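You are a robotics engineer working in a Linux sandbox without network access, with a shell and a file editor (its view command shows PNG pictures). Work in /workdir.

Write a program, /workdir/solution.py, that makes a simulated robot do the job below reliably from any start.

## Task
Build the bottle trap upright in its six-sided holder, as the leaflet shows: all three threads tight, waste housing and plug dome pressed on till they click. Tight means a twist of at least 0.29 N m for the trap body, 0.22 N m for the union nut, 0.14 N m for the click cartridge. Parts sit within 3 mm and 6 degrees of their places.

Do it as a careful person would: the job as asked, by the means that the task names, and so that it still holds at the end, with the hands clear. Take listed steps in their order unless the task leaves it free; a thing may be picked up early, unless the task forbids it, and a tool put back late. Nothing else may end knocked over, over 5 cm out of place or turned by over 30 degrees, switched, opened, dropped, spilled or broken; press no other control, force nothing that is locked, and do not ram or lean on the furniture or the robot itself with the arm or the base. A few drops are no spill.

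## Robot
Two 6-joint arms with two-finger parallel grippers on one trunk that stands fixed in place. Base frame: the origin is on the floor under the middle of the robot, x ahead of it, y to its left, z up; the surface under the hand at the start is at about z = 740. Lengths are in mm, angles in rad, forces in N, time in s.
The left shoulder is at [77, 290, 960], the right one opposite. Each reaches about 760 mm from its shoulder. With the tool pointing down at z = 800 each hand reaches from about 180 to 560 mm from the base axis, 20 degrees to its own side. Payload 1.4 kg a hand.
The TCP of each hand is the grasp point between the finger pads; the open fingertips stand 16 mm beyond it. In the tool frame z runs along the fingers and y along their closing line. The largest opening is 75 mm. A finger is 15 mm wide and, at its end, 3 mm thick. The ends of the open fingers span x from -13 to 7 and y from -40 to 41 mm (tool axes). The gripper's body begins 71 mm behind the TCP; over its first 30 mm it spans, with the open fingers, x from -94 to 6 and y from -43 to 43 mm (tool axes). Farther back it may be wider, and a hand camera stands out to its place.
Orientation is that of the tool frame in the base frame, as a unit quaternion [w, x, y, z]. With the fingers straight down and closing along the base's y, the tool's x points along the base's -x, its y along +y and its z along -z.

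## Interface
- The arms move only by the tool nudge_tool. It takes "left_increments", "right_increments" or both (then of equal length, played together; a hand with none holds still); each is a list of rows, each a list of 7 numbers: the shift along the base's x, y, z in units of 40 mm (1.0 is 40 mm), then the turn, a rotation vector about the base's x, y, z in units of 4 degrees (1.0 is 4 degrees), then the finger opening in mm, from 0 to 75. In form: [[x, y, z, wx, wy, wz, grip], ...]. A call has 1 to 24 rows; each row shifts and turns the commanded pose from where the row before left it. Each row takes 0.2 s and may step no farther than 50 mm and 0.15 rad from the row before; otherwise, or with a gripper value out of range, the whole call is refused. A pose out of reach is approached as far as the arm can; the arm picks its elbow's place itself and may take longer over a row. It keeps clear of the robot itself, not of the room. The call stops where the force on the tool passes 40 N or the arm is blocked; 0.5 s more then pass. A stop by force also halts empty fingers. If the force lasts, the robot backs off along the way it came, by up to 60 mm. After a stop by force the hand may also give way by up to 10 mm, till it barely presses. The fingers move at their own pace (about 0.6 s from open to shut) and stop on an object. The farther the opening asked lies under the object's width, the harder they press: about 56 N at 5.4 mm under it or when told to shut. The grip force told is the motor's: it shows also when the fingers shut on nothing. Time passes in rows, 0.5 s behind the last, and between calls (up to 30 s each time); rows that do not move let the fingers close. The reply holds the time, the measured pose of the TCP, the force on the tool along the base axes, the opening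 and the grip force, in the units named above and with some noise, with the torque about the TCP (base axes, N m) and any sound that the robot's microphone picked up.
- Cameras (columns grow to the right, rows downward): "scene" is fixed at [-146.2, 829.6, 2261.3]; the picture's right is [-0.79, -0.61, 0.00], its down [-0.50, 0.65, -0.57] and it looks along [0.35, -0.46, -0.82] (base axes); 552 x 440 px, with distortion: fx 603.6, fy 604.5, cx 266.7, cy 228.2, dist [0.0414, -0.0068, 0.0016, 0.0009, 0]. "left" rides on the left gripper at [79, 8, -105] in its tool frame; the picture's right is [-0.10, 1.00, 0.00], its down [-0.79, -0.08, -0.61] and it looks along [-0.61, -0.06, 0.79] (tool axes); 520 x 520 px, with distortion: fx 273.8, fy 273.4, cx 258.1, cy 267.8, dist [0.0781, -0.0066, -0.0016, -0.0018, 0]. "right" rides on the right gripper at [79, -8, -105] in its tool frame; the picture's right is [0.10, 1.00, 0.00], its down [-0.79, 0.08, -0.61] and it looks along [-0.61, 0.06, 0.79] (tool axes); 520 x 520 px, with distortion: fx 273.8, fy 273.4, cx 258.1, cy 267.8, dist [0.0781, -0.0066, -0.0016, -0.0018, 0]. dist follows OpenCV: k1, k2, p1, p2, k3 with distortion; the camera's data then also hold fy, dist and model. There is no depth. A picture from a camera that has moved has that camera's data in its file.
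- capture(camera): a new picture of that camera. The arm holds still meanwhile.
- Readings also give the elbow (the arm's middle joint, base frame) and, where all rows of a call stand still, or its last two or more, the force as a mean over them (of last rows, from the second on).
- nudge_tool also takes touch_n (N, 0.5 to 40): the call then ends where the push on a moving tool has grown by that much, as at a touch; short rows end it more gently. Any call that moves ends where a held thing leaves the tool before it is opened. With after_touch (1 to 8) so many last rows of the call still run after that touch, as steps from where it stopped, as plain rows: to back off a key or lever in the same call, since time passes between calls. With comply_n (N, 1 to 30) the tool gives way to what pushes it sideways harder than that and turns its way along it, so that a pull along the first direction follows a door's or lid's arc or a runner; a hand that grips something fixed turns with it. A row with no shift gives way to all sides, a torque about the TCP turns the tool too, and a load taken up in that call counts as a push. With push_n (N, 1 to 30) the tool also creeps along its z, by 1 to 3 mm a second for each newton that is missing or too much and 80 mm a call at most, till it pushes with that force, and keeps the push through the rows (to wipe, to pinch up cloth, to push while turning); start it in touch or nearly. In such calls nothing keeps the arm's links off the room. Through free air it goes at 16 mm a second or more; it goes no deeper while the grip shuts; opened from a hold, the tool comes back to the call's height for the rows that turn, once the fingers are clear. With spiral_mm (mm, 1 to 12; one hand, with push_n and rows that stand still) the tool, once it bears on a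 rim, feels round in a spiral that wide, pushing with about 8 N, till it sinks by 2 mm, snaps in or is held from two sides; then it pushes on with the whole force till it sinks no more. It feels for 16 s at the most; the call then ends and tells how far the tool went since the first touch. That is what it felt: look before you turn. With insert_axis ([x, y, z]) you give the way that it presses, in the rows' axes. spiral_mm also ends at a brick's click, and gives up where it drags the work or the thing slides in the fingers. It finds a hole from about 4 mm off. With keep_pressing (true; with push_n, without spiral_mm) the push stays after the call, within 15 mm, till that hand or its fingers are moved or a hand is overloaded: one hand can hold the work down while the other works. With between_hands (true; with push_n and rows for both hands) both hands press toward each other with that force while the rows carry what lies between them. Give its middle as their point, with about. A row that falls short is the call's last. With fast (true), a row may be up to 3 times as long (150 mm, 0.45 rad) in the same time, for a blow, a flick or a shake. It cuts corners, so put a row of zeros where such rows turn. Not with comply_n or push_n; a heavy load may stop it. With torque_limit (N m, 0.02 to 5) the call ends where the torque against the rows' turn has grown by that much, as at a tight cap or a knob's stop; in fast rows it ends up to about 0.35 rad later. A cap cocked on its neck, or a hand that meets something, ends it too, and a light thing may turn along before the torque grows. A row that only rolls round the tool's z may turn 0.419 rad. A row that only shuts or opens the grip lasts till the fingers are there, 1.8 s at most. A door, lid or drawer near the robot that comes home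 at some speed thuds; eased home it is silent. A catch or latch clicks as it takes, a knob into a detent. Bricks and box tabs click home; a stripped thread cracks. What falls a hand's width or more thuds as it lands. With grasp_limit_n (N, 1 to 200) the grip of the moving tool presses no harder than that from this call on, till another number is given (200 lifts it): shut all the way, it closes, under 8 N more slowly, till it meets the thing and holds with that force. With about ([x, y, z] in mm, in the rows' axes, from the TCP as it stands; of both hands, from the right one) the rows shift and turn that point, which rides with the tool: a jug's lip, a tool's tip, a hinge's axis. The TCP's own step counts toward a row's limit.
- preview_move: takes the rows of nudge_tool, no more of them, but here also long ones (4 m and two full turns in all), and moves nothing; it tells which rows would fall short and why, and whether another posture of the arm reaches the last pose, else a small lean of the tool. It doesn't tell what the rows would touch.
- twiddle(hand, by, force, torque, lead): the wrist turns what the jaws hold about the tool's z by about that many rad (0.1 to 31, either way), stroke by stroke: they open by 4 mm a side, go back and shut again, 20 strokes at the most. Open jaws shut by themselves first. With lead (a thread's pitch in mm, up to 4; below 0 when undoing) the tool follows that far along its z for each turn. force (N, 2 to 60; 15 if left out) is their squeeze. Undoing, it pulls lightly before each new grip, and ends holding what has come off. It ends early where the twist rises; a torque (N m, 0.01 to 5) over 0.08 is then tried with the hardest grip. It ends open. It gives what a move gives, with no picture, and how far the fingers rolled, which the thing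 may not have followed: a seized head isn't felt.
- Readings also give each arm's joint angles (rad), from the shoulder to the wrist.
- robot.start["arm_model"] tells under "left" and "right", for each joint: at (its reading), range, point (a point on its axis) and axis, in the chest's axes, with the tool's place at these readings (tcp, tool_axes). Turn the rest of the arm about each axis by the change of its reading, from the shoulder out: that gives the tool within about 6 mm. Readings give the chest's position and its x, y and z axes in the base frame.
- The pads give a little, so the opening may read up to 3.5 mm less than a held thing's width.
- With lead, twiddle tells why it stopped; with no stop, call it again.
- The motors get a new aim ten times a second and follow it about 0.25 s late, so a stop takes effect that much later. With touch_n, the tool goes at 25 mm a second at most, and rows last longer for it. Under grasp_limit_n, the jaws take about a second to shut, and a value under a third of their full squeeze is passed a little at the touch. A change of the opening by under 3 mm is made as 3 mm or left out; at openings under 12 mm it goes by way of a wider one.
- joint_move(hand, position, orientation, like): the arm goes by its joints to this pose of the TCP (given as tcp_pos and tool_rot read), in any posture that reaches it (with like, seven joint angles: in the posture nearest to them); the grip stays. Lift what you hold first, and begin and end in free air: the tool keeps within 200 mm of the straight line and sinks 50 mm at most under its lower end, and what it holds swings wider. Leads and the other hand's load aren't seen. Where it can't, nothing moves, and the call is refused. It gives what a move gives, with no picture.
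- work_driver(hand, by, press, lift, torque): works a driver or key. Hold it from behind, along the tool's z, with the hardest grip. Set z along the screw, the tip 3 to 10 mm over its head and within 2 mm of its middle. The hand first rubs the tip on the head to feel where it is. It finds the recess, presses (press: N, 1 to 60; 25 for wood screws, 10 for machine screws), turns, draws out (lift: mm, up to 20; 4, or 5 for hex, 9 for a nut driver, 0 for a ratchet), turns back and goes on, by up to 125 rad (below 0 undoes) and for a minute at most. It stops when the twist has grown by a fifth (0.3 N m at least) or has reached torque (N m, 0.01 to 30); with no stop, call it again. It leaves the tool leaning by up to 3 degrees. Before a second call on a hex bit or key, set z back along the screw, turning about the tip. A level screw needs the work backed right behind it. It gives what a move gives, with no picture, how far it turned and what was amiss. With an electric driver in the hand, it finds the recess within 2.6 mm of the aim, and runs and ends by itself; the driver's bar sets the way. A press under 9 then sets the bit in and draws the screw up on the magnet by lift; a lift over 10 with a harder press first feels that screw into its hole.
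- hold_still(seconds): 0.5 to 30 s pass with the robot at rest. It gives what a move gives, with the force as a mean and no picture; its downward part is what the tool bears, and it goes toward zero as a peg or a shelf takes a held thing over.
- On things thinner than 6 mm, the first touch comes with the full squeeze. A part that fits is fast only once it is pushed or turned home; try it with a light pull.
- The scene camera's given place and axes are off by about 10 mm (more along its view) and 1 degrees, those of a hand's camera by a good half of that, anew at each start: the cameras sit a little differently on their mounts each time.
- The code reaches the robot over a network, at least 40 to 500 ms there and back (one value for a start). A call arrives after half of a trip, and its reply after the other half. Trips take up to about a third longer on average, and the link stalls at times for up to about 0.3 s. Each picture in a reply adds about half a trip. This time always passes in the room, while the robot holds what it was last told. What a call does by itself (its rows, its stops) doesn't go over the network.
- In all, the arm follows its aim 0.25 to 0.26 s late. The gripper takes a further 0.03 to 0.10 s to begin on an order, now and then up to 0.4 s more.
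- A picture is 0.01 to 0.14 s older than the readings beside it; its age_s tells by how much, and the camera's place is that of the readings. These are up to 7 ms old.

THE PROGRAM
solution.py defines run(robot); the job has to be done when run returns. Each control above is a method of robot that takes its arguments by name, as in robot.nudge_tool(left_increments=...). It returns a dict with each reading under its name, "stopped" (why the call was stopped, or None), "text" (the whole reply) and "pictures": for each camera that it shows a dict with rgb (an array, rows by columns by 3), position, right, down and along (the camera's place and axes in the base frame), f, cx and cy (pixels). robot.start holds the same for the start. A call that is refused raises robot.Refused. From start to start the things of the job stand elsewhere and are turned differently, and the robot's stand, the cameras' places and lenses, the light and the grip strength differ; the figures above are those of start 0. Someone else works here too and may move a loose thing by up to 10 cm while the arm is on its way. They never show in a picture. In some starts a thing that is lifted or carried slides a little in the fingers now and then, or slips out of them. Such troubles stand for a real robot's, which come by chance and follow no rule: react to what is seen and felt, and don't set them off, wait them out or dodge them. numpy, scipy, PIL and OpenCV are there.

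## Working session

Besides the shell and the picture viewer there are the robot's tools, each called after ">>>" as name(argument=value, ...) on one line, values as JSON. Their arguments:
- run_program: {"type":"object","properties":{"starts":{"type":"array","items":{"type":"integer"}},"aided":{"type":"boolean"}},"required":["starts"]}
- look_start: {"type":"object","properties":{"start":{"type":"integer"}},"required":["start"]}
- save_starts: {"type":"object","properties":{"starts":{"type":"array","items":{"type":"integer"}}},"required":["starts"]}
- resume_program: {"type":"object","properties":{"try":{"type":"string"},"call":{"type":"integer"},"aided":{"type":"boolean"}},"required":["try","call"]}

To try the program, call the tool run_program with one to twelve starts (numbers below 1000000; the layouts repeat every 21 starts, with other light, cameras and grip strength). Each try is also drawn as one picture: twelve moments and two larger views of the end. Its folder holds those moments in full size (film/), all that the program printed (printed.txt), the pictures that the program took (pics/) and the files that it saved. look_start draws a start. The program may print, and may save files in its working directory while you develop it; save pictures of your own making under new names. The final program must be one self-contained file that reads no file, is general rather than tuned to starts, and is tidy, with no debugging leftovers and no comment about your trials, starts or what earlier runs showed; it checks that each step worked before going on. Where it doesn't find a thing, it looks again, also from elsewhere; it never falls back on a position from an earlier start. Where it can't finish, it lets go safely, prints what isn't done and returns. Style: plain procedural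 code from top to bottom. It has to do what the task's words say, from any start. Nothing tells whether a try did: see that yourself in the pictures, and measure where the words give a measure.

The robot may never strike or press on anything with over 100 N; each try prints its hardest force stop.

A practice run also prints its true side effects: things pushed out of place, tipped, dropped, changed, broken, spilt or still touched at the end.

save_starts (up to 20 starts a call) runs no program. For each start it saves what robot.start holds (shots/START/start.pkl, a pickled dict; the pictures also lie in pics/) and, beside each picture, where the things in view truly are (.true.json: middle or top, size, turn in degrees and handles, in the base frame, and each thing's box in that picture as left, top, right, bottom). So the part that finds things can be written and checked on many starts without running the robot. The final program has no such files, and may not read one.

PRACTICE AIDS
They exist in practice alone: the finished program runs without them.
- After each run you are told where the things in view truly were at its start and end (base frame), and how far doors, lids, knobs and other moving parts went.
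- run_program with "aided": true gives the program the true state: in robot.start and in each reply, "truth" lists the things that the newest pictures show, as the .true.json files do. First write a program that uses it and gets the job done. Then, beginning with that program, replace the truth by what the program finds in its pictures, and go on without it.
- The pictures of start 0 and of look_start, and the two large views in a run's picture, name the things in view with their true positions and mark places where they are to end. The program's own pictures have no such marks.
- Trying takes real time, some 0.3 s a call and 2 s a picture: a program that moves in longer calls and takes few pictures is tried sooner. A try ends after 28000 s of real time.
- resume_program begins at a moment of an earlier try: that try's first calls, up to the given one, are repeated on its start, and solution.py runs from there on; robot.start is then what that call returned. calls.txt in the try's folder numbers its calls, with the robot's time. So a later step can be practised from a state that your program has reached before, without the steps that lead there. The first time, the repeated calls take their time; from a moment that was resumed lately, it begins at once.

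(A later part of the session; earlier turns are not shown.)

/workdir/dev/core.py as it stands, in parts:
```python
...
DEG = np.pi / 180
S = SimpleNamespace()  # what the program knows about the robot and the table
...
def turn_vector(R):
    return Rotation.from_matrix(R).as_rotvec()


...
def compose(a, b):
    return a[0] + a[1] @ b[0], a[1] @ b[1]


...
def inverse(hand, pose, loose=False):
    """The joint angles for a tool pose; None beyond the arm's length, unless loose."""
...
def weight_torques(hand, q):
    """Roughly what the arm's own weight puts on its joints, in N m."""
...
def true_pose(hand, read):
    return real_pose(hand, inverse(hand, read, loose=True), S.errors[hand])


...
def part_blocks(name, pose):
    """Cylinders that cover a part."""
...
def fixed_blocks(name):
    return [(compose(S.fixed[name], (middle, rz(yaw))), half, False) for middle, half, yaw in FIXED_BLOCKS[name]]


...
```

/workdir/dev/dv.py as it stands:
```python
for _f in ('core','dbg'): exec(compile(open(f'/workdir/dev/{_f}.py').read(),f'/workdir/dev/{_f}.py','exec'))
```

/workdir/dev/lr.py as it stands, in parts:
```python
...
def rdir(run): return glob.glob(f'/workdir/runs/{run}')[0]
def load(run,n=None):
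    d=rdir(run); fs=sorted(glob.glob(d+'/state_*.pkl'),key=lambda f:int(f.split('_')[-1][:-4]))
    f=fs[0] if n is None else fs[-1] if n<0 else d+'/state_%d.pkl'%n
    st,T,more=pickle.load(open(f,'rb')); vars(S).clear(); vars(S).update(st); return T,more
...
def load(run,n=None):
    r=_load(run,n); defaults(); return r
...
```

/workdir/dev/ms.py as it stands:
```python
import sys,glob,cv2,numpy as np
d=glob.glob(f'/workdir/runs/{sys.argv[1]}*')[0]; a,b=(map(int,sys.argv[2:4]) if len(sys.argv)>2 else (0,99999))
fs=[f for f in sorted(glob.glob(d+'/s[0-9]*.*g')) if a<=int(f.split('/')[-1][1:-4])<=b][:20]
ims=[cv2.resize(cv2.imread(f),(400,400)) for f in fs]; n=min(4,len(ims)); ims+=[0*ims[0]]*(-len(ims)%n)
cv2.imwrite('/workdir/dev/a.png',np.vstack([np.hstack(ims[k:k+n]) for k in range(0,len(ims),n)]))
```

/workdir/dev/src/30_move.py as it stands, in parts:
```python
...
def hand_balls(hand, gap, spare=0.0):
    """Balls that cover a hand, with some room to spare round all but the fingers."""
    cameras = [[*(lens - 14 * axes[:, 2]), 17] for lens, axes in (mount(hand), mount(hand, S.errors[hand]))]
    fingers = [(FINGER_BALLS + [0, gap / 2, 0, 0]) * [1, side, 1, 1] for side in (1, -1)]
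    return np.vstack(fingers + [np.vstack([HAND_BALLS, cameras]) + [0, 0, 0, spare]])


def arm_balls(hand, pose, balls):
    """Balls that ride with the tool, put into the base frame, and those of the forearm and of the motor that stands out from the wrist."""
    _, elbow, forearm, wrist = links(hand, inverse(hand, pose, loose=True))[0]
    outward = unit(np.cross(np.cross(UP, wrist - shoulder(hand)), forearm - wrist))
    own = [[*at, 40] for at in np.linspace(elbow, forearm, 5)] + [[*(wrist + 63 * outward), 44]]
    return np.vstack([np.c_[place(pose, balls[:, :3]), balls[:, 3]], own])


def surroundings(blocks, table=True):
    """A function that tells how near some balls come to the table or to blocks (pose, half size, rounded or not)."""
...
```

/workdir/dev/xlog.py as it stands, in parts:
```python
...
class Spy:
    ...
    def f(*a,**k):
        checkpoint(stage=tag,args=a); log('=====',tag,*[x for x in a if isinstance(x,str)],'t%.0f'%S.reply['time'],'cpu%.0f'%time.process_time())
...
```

```bash
cd /workdir/dev && cat > t30.py <<'EOF'
exec(open('lr.py').read())
import sys
np.set_printoptions(suppress=True,linewidth=200,precision=1)
run,st,a,b,h=sys.argv[1],*map(int,sys.argv[2:5]),sys.argv[5]
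T,more=load(run,st)
R=pickle.load(open(rdir(run)+'/rec.pkl','rb'))
names=[n for n in [*S.places,*S.fixed]]
obs={n:surroundings(part_blocks(n,S.places[n]) if n in S.places else fixed_blocks(n),False) for n in names if n!='leaflet'}
for r in R:
    if r[0]=='n' and a<=r[1]<=b:
        p=true_pose(h,r[2][h]); c=true_pose(h,r[3][h]); bl=arm_balls(h,p,hand_balls(h,float(sys.argv[6])))
        best=sorted((min((f(bl[k:k+1]),k) for k in range(len(bl))),n) for n,f in obs.items())[:2]
        print(r[1],p[0],'cmd',c[0]-p[0],'rot',turn_vector(c[1]@p[1].T)/DEG,'F',r[4][h][0],r[4][h][1],' '.join('%s %.0f(%d)'%(n,d,k) for (d,k),n in best))
EOF
python3 t30.py 055_start58 112 122 156 right 55; python3 ms.py 055_start58 127 137
```

```text
122 [ 501.5 -225.9  803.1] cmd [ 2.2 -0.5  1.4] rot [-0.1 -0.8 -0.1] F [1.9, -0.2, -1.2] [-0.01, 0.01, -0.03] seal 24(56) rack 26(56)
123 [ 502.2 -226.7  803.5] cmd [ 1.9 -0.1  1.5] rot [-0.1 -0.7 -0. ] F [-3.0, 0.5, 1.2] [0.01, 0.02, -0.04] seal 24(56) rack 26(56)
126 [ 502.7 -227.2  802.8] cmd [ 2.3 -0.6  0.3] rot [ 0.  -0.7  0.1] F [-1.7, -0.5, 0.4] [0.01, 0.01, 0.01] seal 23(56) rack 25(56)
127 [ 503.2 -227.6  802.2] cmd [ 2.  -0.4  0.1] rot [ 0.1 -0.8  0.3] F [-2.4, 1.1, 0.4] [0.01, 0.03, -0.01] seal 23(56) rack 25(56)
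130 [ 503.9 -228.3  797.1] cmd [ 1.8 -0.1 -0.2] rot [-0.1 -0.8  0.2] F [-1.8, 0.3, 0.6] [-0.04, 0.01, -0.04] seal 17(56) rack 19(56)
131 [ 503.8 -228.7  794.1] cmd [ 1.7  0.6 -0.1] rot [-0.1 -0.8  0.2] F [-0.6, 0.3, 1.3] [0.01, 0.03, -0.01] seal 14(56) rack 16(56)
132 [ 503.6 -228.9  792.2] cmd [ 1.8  0.8 -0.7] rot [-0.1 -0.8  0.2] F [-2.5, 1.4, 1.4] [0.03, 0.03, -0.01] seal 12(56) rack 14(56)
133 [ 504.1 -229.   791.4] cmd [ 1.3  0.9 -2.3] rot [-0.2 -0.5  0.3] F [-6.7, -0.3, 10.0] [-0.17, 0.2, -0.2] seal 10(56) rack 12(56)
134 [ 505.1 -227.3  791. ] cmd [ 0.3 -0.7 -4.5] rot [-0.5  0.   0.1] F [-11.7, -1.7, 14.6] [-0.03, 0.19, -0.01] seal 9(56) rack 11(56)
135 [ 503.1 -228.4  798.8] cmd [ 0.8 -0.3  1.4] rot [-0.4 -0.1 -0.4] F [1.3, 1.2, -2.8] [0.06, -0.04, 0.03] seal 19(56) rack 21(56)
138 [ 502.5 -229.1  803.9] cmd [1.8 1.5 1.3] rot [-0.  -0.7  0. ] F [0.6, 0.0, 3.3] [-0.1, 0.09, 0.01] seal 19(56) rack 21(56)
139 [ 503.9 -228.1  805.6] cmd [ 1.   1.6 -0.5] rot [-0.1 -0.4  0.2] F [0.5, -1.4, 2.1] [-0.04, 0.07, -0.02] seal 20(56) rack 22(56)
140 [ 503.4 -227.1  803.8] cmd [1.3 1.  0.2] rot [-0.1 -0.7 -0.1] F [-1.4, -0.7, 1.5] [-0.04, 0.03, 0.02] seal 18(56) rack 20(56)
143 [ 502.8 -226.6  797. ] cmd [ 1.2  0.5 -0.4] rot [ 0.  -0.6  0.2] F [0.4, -0.4, 1.4] [-0.01, 0.07, 0.0] seal 11(56) rack 13(56)
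144 [ 502.7 -226.6  794.6] cmd [1.3 0.1 1.6] rot [ 0.1 -0.6  0.3] F [-1.0, 0.1, 1.2] [0.02, 0.04, 0.05] seal 8(56) rack 10(56)
145 [ 502.8 -226.5  794.9] cmd [ 1.2 -0.4  2.4] rot [ 0.1 -0.6  0.3] F [-0.4, 0.1, -1.4] [0.01, -0.03, 0.02] seal 9(56) rack 11(56)
146 [ 503.3 -226.1  796.5] cmd [ 0.7 -1.2  1.7] rot [-0.1 -0.6 -0.1] F [-0.5, 0.5, -1.8] [0.01, -0.02, -0.03] seal 10(56) rack 12(56)
147 [ 503.7 -226.8  797.2] cmd [-0.  -1.1  0.9] rot [-0.2 -0.5 -0.1] F [1.1, 0.7, -2.1] [0.01, -0.03, 0.0] seal 11(56) rack 13(56)
148 [ 502.1 -227.4  796.4] cmd [ 0.9 -0.8  1.2] rot [-0.1 -0.6 -0.1] F [1.3, 0.0, 0.6] [0.06, 0.11, 0.04] seal 10(56) rack 12(56)
149 [ 502.2 -226.9  796.2] cmd [ 1.3 -1.1  1.4] rot [-0.2 -0.6 -0.3] F [-1.7, -0.1, 0.7] [0.02, 0.04, -0.01] seal 10(56) rack 12(56)
150 [ 502.5 -227.5  793.9] cmd [ 1.3 -0.7  1.4] rot [-0.2 -0.6 -0.3] F [-1.3, -0.2, 0.9] [0.0, 0.08, 0.0] seal 7(56) rack 9(56)
151 [ 503.  -228.9  791.5] cmd [0.7 0.7 1.3] rot [-0.1 -0.5 -0.1] F [-0.5, -0.7, 1.5] [0.0, 0.05, -0.01] seal 5(56) rack 7(56)
152 [ 503.4 -228.3  791.1] cmd [ 0.3  0.1 -0.8] rot [-0.3 -0.1 -0.2] F [-1.7, 0.5, 3.1] [-0.01, 0.07, -0.03] seal 3(56) rack 5(56)
153 [ 504.7 -228.2  790.5] cmd [-1.1  0.1 -2.7] rot [-0.4  0.3 -0.1] F [-10.0, -0.3, 11.4] [-0.17, 0.22, -0.2] seal 2(56) rack 4(56)
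154 [ 501.5 -228.3  800.5] cmd [0.2 1.2 1.2] rot [-0.1 -0.5  0.1] F [1.3, -0.4, -3.1] [0.05, -0.05, 0.01] seal 16(56) rack 18(56)
```

View /workdir/dev/a.png

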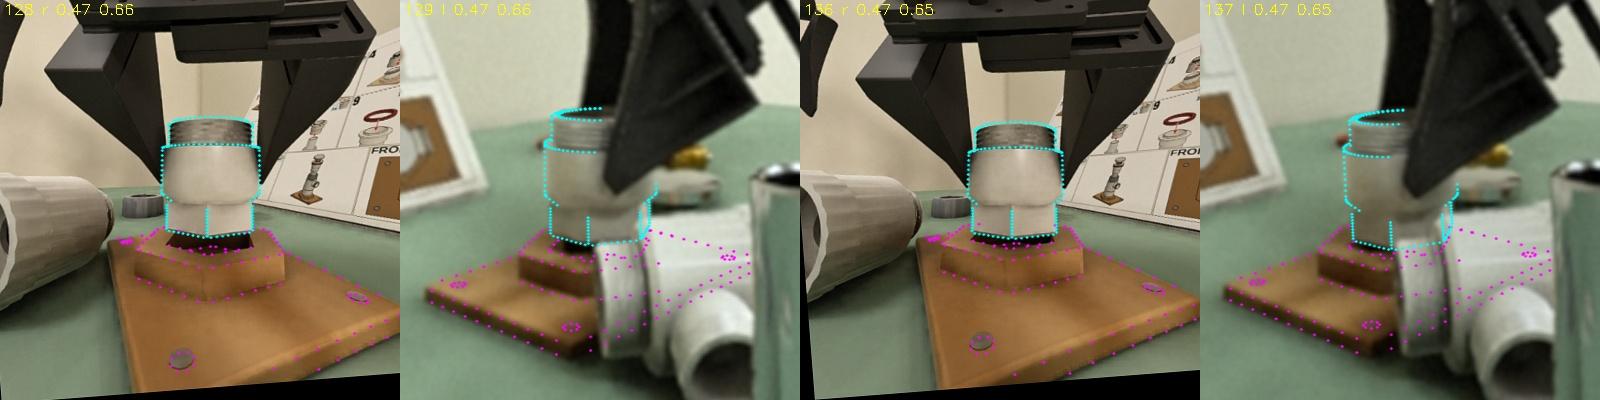

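```bash
cd /workdir/dev && cat > t32.py <<'EOF'
exec(open('lr.py').read())
import sys
np.set_printoptions(suppress=True,linewidth=200,precision=2)
run,st,a,b,h=sys.argv[1],*map(int,sys.argv[2:5]),sys.argv[5]
T,more=load(run,st)
R=pickle.load(open(rdir(run)+'/rec.pkl','rb')); q0=None
hold=S.hold[h].pose
for r in R:
    if r[0]=='n' and a<=r[1]<=b:
        q=inverse(h,r[2][h],True); c=inverse(h,r[3][h],True); q0=q if q0 is None else q0
        p=compose(true_pose(h,r[2][h]),hold)
        print(r[1],'foot',(p[0]-S.fixed['holder'][0]).round(1),'q',(q-q0)/DEG,'cmd-q',(c-q)/DEG,'F',r[4][h][0])
    if r[0]=='r' and a<=r[1]<=b and r[2]==h: print('   reg',r[3])
print(q0, weight_torques(h,q0))
EOF
python3 t32.py 055_start58 112 126 215 right
```

```text
126 foot [ 3.5  0.4 25.4] q [0. 0. 0. 0. 0. 0.] cmd-q [-0.15  0.41 -0.03 -1.03 -0.14 -0.18] F [-1.7, -0.5, 0.4]
127 foot [ 3.8 -0.1 24.8] q [ 0.    0.12 -0.2   0.22  0.18  0.06] cmd-q [-0.24  0.47  0.13 -1.39 -0.47 -0.28] F [-2.4, 1.1, 0.4]
   reg [-2.34  1.2   1.23]
130 foot [ 4.7 -0.3 19.8] q [-0.44  1.48 -0.05 -1.59 -0.78 -0.02] cmd-q [-0.03  0.49  0.12 -1.32 -0.03 -0.29] F [-1.8, 0.3, 0.6]
131 foot [ 4.6 -0.8 16.8] q [-0.53  2.14  0.01 -2.31 -0.85 -0.06] cmd-q [ 0.1   0.46  0.11 -1.29  0.07 -0.22] F [-0.6, 0.3, 1.3]
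132 foot [ 4.5 -0.9 14.9] q [-0.53  2.55  0.06 -2.78 -0.8  -0.03] cmd-q [ 0.1   0.62  0.07 -1.4   0.03 -0.25] F [-2.5, 1.4, 1.4]
133 foot [ 5.1 -1.1 14.1] q [-0.53  2.88  0.16 -3.46 -0.7   0.03] cmd-q [ 0.1   0.86 -0.01 -1.29 -0.07 -0.31] F [-6.7, -0.3, 10.0]
134 foot [ 6.4  0.8 13.8] q [-0.44  3.33  0.28 -4.62 -0.98  0.14] cmd-q [ 0.02  0.99 -0.13 -0.72  0.21 -0.42] F [-11.7, -1.7, 14.6]
135 foot [ 3.8 -0.7 21.5] q [-0.44  0.9  -0.11 -0.65 -0.86 -0.45] cmd-q [ 0.22 -0.23 -0.13  0.28  0.72 -0.01] F [1.3, 1.2, -2.8]
   reg [-1.07  0.08  0.74]
138 foot [ 4.4 -1.1 26.9] q [-0.44  0.3   1.58 -3.74 -0.49  0.08] cmd-q [ 0.26  0.22  0.04 -1.    0.26  0.  ] F [0.6, 0.0, 3.3]
139 foot [ 6.2 -0.  28.6] q [-0.33  0.33  1.6  -4.38 -0.46  0.21] cmd-q [ 0.23  0.42  0.02 -0.85  0.09 -0.09] F [0.5, -1.4, 2.1]
140 foot [ 5.5  1.1 26.8] q [-0.33  0.61  1.51 -4.3  -0.88  0.07] cmd-q [ 0.23  0.39  0.18 -1.29  0.33  0.03] F [-1.4, -0.7, 1.5]
   reg [-3.05 -0.49  1.68]
143 foot [ 5.3  1.5 20. ] q [-0.13  2.34  2.07 -7.12 -0.49  0.17] cmd-q [-0.    0.5   0.09 -1.19 -0.14 -0.13] F [0.4, -0.4, 1.4]
144 foot [ 5.2  1.6 17.6] q [-0.13  2.88  2.05 -7.57 -0.52  0.15] cmd-q [-0.11  0.02  0.1  -0.73 -0.32 -0.19] F [-1.0, 0.1, 1.2]
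145 foot [ 5.2  1.7 17.9] q [-0.13  2.82  2.03 -7.49 -0.55  0.14] cmd-q [-0.23 -0.18  0.11 -0.5  -0.48 -0.24] F [-0.4, 0.1, -1.4]
146 foot [ 5.6  2.3 19.5] q [-0.38  2.52  1.83 -6.93 -1.37 -0.01] cmd-q [-0.09 -0.1   0.31 -0.8   0.15 -0.16] F [-0.5, 0.5, -1.8]
147 foot [ 6.1  1.6 20.2] q [-0.44  2.42  1.83 -6.94 -1.25  0.01] cmd-q [-0.06 -0.05  0.41 -0.84  0.17 -0.19] F [1.1, 0.7, -2.1]
148 foot [ 4.5  0.9 19.5] q [-0.44  2.37  2.17 -7.13 -1.13 -0.03] cmd-q [-0.04  0.02  0.19 -0.75  0.15 -0.16] F [1.3, 0.0, 0.6]
149 foot [ 4.5  1.5 19.3] q [-0.44  2.44  2.13 -7.15 -1.32 -0.09] cmd-q [-0.   -0.01  0.14 -0.67  0.42 -0.08] F [-1.7, -0.1, 0.7]
150 foot [ 4.8  0.9 17. ] q [-0.55  3.01  2.08 -7.66 -1.42 -0.15] cmd-q [ 0.08  0.01  0.12 -0.67  0.48 -0.04] F [-1.3, -0.2, 0.9]
151 foot [ 5.4 -0.6 14.6] q [-0.67  3.65  2.07 -8.38 -1.26 -0.22] cmd-q [ 0.2  -0.03  0.13 -0.55  0.33  0.04] F [-0.5, -0.7, 1.5]
152 foot [ 6.1  0.1 14.2] q [-0.67  4.01  2.24 -9.32 -1.42 -0.15] cmd-q [ 0.2   0.21 -0.05 -0.19  0.49 -0.03] F [-1.7, 0.5, 3.1]
153 foot [ 7.7  0.2 13.7] q [ -0.67   4.48   2.18 -10.17  -1.36  -0.05] cmd-q [ 0.2   0.34 -0.01  0.07  0.43 -0.14] F [-10.0, -0.3, 11.4]
154 foot [ 3.3 -0.3 23.4] q [-0.42  0.97  1.75 -4.47 -0.81 -0.07] cmd-q [ 0.26 -0.07  0.21 -0.57  0.27 -0.06] F [1.3, -0.4, -3.1]
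   reg [-0.56 -0.17  0.35]
157 foot [ 7.8  1.7 28.1] q [-0.34  1.57  3.15 -9.45 -0.88  0.33] cmd-q [ 0.38  0.14  0.35 -0.95  0.36  0.1 ] F [0.4, -0.4, 1.1]
158 foot [ 6.7  1.9 27.3] q [-0.29  1.59  3.35 -9.56 -0.91  0.25] cmd-q [ 0.42  0.23  0.25 -1.06  0.45  0.26] F [0.3, -0.7, 2.3]
   reg [-3.02 -0.36  2.2 ]
161 foot [ 7.1  3.9 23.9] q [ -0.29   2.68   3.37 -10.94  -1.44   0.35] cmd-q [ 0.07 -0.06  0.17 -0.51  0.15  0.01] F [-1.3, -0.4, 2.0]
162 foot [ 6.5  3.6 24.2] q [ -0.35   2.44   3.4  -10.58  -1.5    0.39] cmd-q [-0.09  0.01  0.1  -0.59  0.02 -0.17] F [0.4, 1.0, -1.9]
163 foot [ 7.2  3.  24.3] q [ -0.48   2.48   3.25 -10.46  -1.6    0.33] cmd-q [-0.15 -0.07  0.19 -0.59 -0.03 -0.27] F [-1.0, 0.1, -1.9]
164 foot [ 7.2  2.9 25.6] q [ -0.49   2.26   3.38 -10.53  -1.62   0.32] cmd-q [-0.24  0.09  0.08 -0.48 -0.1  -0.37] F [4.4, 0.7, -4.1]
165 foot [ 7.3  1.5 25.1] q [ -0.73   2.3    3.28 -10.31  -1.77   0.31] cmd-q [-0.11  0.14  0.15 -0.68 -0.03 -0.48] F [0.7, -0.3, -0.6]
   reg [-3.4   0.49  1.73]
168 foot [ 6.8 -0.2 18.7] q [ -0.93   3.84   3.53 -12.19  -1.93  -0.2 ] cmd-q [-0.06 -0.05 -0.24  0.11  0.01 -0.37] F [1.4, -0.5, 2.5]
169 foot [ 8.7 -0.  19.9] q [ -0.94   3.74   3.06 -11.63  -1.94  -0.2 ] cmd-q [-0.03 -0.04  0.03 -0.08  0.04 -0.32] F [-1.3, -0.7, 0.5]
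170 foot [ 8.4 -0.2 19.3] q [ -0.97   3.71   2.92 -11.2   -1.97  -0.22] cmd-q [ 0.04 -0.04  0.25 -0.46  0.11 -0.25] F [2.3, -0.1, -4.2]
171 foot [ 7.2 -0.5 19.3] q [ -0.97   3.51   3.12 -11.03  -1.91  -0.19] cmd-q [ 0.09  0.12  0.19 -0.74  0.1  -0.22] F [2.9, 0.2, -3.4]
172 foot [ 7.5  0.  19.8] q [ -0.91   3.43   3.01 -10.87  -1.92  -0.15] cmd-q [ 0.09  0.26  0.28 -1.04  0.14 -0.21] F [-0.1, 0.6, -1.4]
173 foot [ 7.3 -0.2 18.1] q [ -0.91   3.77   3.01 -11.09  -1.85  -0.16] cmd-q [ 0.11  0.67  0.28 -1.55  0.08 -0.2 ] F [0.8, -0.3, 0.7]
174 foot [ 7.8  0.2 15. ] q [ -0.91   4.72   3.03 -12.32  -1.94  -0.16] cmd-q [ 0.11  0.34  0.23 -0.91  0.18 -0.19] F [-2.3, -0.5, 2.7]
175 foot [ 8.1  0.3 14.2] q [ -0.91   4.99   3.02 -12.68  -1.99  -0.19] cmd-q [ 0.11  0.68  0.22 -1.14  0.22 -0.17] F [-7.1, -0.2, 7.5]
176 foot [ 9.6  1.3 14.3] q [ -0.91   5.54   3.2  -14.15  -2.19  -0.06] cmd-q [ 0.11  0.76 -0.   -0.26  0.42 -0.29] F [-10.5, -2.2, 11.1]
177 foot [ 5.1 -0.4 21. ] q [-1.02  2.69  3.27 -9.96 -2.16 -0.29] cmd-q [ 0.24 -0.24 -0.08  0.2   0.69 -0.1 ] F [-0.4, 0.8, -2.8]
   reg [-1.41  1.05  1.02]
180 foot [ 9.1 -0.4 26.9] q [ -0.65   2.87   4.46 -13.89  -0.98   0.23] cmd-q [ 0.34  0.02  0.23 -0.82  0.47  0.12] F [0.3, -0.8, 0.4]
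181 foot [ 9.1  1.4 26.3] q [ -0.32   3.24   4.64 -14.77  -0.69   0.36] cmd-q [ 0.1  -0.25  0.19 -0.37  0.14  0.1 ] F [-1.3, -1.2, 3.2]
   reg [-1.1   0.36  1.39]
184 foot [ 8.8  1.4 24.7] q [ -0.32   3.62   4.7  -15.21  -0.68   0.37] cmd-q [-0.03 -0.01  0.29 -0.88 -0.46  0.24] F [-0.9, -1.2, 1.5]
185 foot [ 8.6  3.5 24.6] q [ -0.47   3.81   4.75 -15.63  -1.61   0.5 ] cmd-q [ 0.09 -0.08  0.29 -0.69  0.26  0.17] F [0.9, 0.7, 0.0]
186 foot [ 8.2  3.4 24.1] q [ -0.47   3.89   4.85 -15.81  -1.62   0.49] cmd-q [ 0.07 -0.13  0.22 -0.57  0.37  0.16] F [0.3, 0.1, 1.1]
187 foot [ 8.1  3.  24.6] q [ -0.51   3.67   4.79 -15.39  -1.53   0.68] cmd-q [ 0.09  0.08  0.25 -0.94  0.39 -0.03] F [0.6, 0.3, -3.3]
   reg [-2.72 -0.04  1.47]
190 foot [ 7.9  2.1 24.8] q [ -0.51   3.61   4.95 -15.57  -1.32   0.49] cmd-q [-0.09  0.18  0.   -0.73 -0.   -0.13] F [1.5, -0.4, -3.1]
191 foot [ 8.2  2.  25. ] q [ -0.51   3.62   4.93 -15.62  -1.29   0.51] cmd-q [-0.17  0.24 -0.12 -0.58 -0.2  -0.18] F [-0.3, 0.0, -3.3]
   reg [-2.58  0.59  1.34]
194 foot [ 9.5  1.7 19. ] q [ -0.89   5.16   4.31 -16.27  -2.1    0.37] cmd-q [ 0.08  0.13 -0.06 -0.61  0.3  -0.17] F [-1.3, 0.2, 1.4]
195 foot [ 9.9  1.3 19.4] q [ -0.89   5.07   4.24 -16.09  -2.03   0.23] cmd-q [ 0.2   0.16  0.04 -0.78  0.45 -0.01] F [-0.4, 0.2, -1.5]
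196 foot [10.   1.4 19.5] q [ -0.89   5.05   4.22 -16.05  -2.03   0.23] cmd-q [ 0.33  0.16  0.13 -0.92  0.65  0.06] F [-1.1, -0.2, -1.0]
197 foot [10.1  1.1 19.7] q [ -0.88   5.05   4.3  -16.25  -1.89   0.3 ] cmd-q [ 0.45  0.15  0.13 -0.84  0.71  0.07] F [-0.2, -0.1, -2.2]
198 foot [ 9.6  1.2 19.9] q [ -0.52   4.98   4.53 -16.5   -1.05   0.4 ] cmd-q [ 0.22  0.23 -0.06 -0.63  0.02  0.02] F [1.6, -0.7, -1.9]
199 foot [ 9.7  1.8 19.8] q [ -0.52   4.97   4.4  -16.27  -1.24   0.35] cmd-q [ 0.19  0.29 -0.   -0.81  0.01  0.07] F [-0.5, -0.8, -0.4]
200 foot [ 9.5  1.9 17.8] q [ -0.48   5.38   4.3  -16.41  -1.17   0.39] cmd-q [ 0.16  0.59  0.07 -1.33 -0.05  0.04] F [-1.4, -0.9, 0.7]
201 foot [ 9.5  1.9 15.1] q [ -0.48   6.06   4.25 -17.05  -1.17   0.39] cmd-q [ 0.16  0.54  0.07 -1.28 -0.05  0.04] F [-2.4, 0.1, 3.7]
202 foot [ 9.8  2.7 14.1] q [ -0.48   6.46   4.23 -17.59  -1.38   0.39] cmd-q [ 0.16  0.78  0.05 -1.33  0.16  0.04] F [-9.7, -1.3, 9.2]
203 foot [11.2  3.  14.5] q [ -0.48   6.96   4.41 -19.01  -1.37   0.5 ] cmd-q [ 0.16  0.92 -0.19 -0.48  0.15 -0.07] F [-11.8, -2.9, 10.9]
204 foot [ 7.9  2.6 21.6] q [ -0.48   3.99   4.29 -14.5   -1.43   0.37] cmd-q [-0.01 -0.03  0.02 -0.4  -0.02 -0.06] F [-0.2, -0.3, -3.1]
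   reg [-0.99 -0.06  1.05]
207 foot [10.7  2.8 27.2] q [ -0.48   4.42   5.65 -18.91  -1.25   0.75] cmd-q [ 0.12  0.14  0.2  -0.88  0.36  0.01] F [0.2, 0.4, 2.5]
   reg [-0.84  0.64  1.75]
210 foot [10.3  2.5 25.3] q [ -0.47   4.88   5.73 -19.45  -1.16   0.79] cmd-q [ 0.15  0.45  0.4  -1.51  0.49  0.05] F [-0.5, -0.8, 0.8]
   reg [-1.03  0.63  1.76]
213 foot [ 9.6  2.7 18.8] q [ -0.47   6.53   5.76 -21.14  -1.24   0.83] cmd-q [ 0.01  0.45  0.62 -1.96  0.24 -0.04] F [0.5, 0.4, 1.6]
214 foot [ 8.   2.6 18.6] q [ -0.48   6.74   6.44 -22.44  -1.32   0.72] cmd-q [-0.05  0.2   0.06 -0.83  0.21  0.02] F [1.4, 0.3, -1.7]
215 foot [ 8.8  1.6 19.4] q [ -0.72   6.61   6.29 -22.17  -1.51   0.88] cmd-q [ 0.12  0.21 -0.03 -0.66  0.32 -0.14] F [-1.8, 0.9, -3.9]
[ 0.14  0.48  2.38 -0.72  1.48 -0.04] [ 0.    7.83  3.84  1.23  0.02 -0.  ]
```

```bash
cd /workdir/dev && wc -l src/*.py
```

```text
    91 src/10_math.py
   117 src/20_arm.py
   214 src/30_move.py
   234 src/40_see.py
    49 src/45_shapes.py
    74 src/46_parts.py
   131 src/50_fixed.py
    56 src/55_world.py
   137 src/60_cal.py
    34 src/65_survey.py
   148 src/66_find.py
   168 src/70_grasp.py
   177 src/75_handle.py
    41 src/80_press.py
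   120 src/85_screw.py
   323 src/90_steps.py
  2114 total
```

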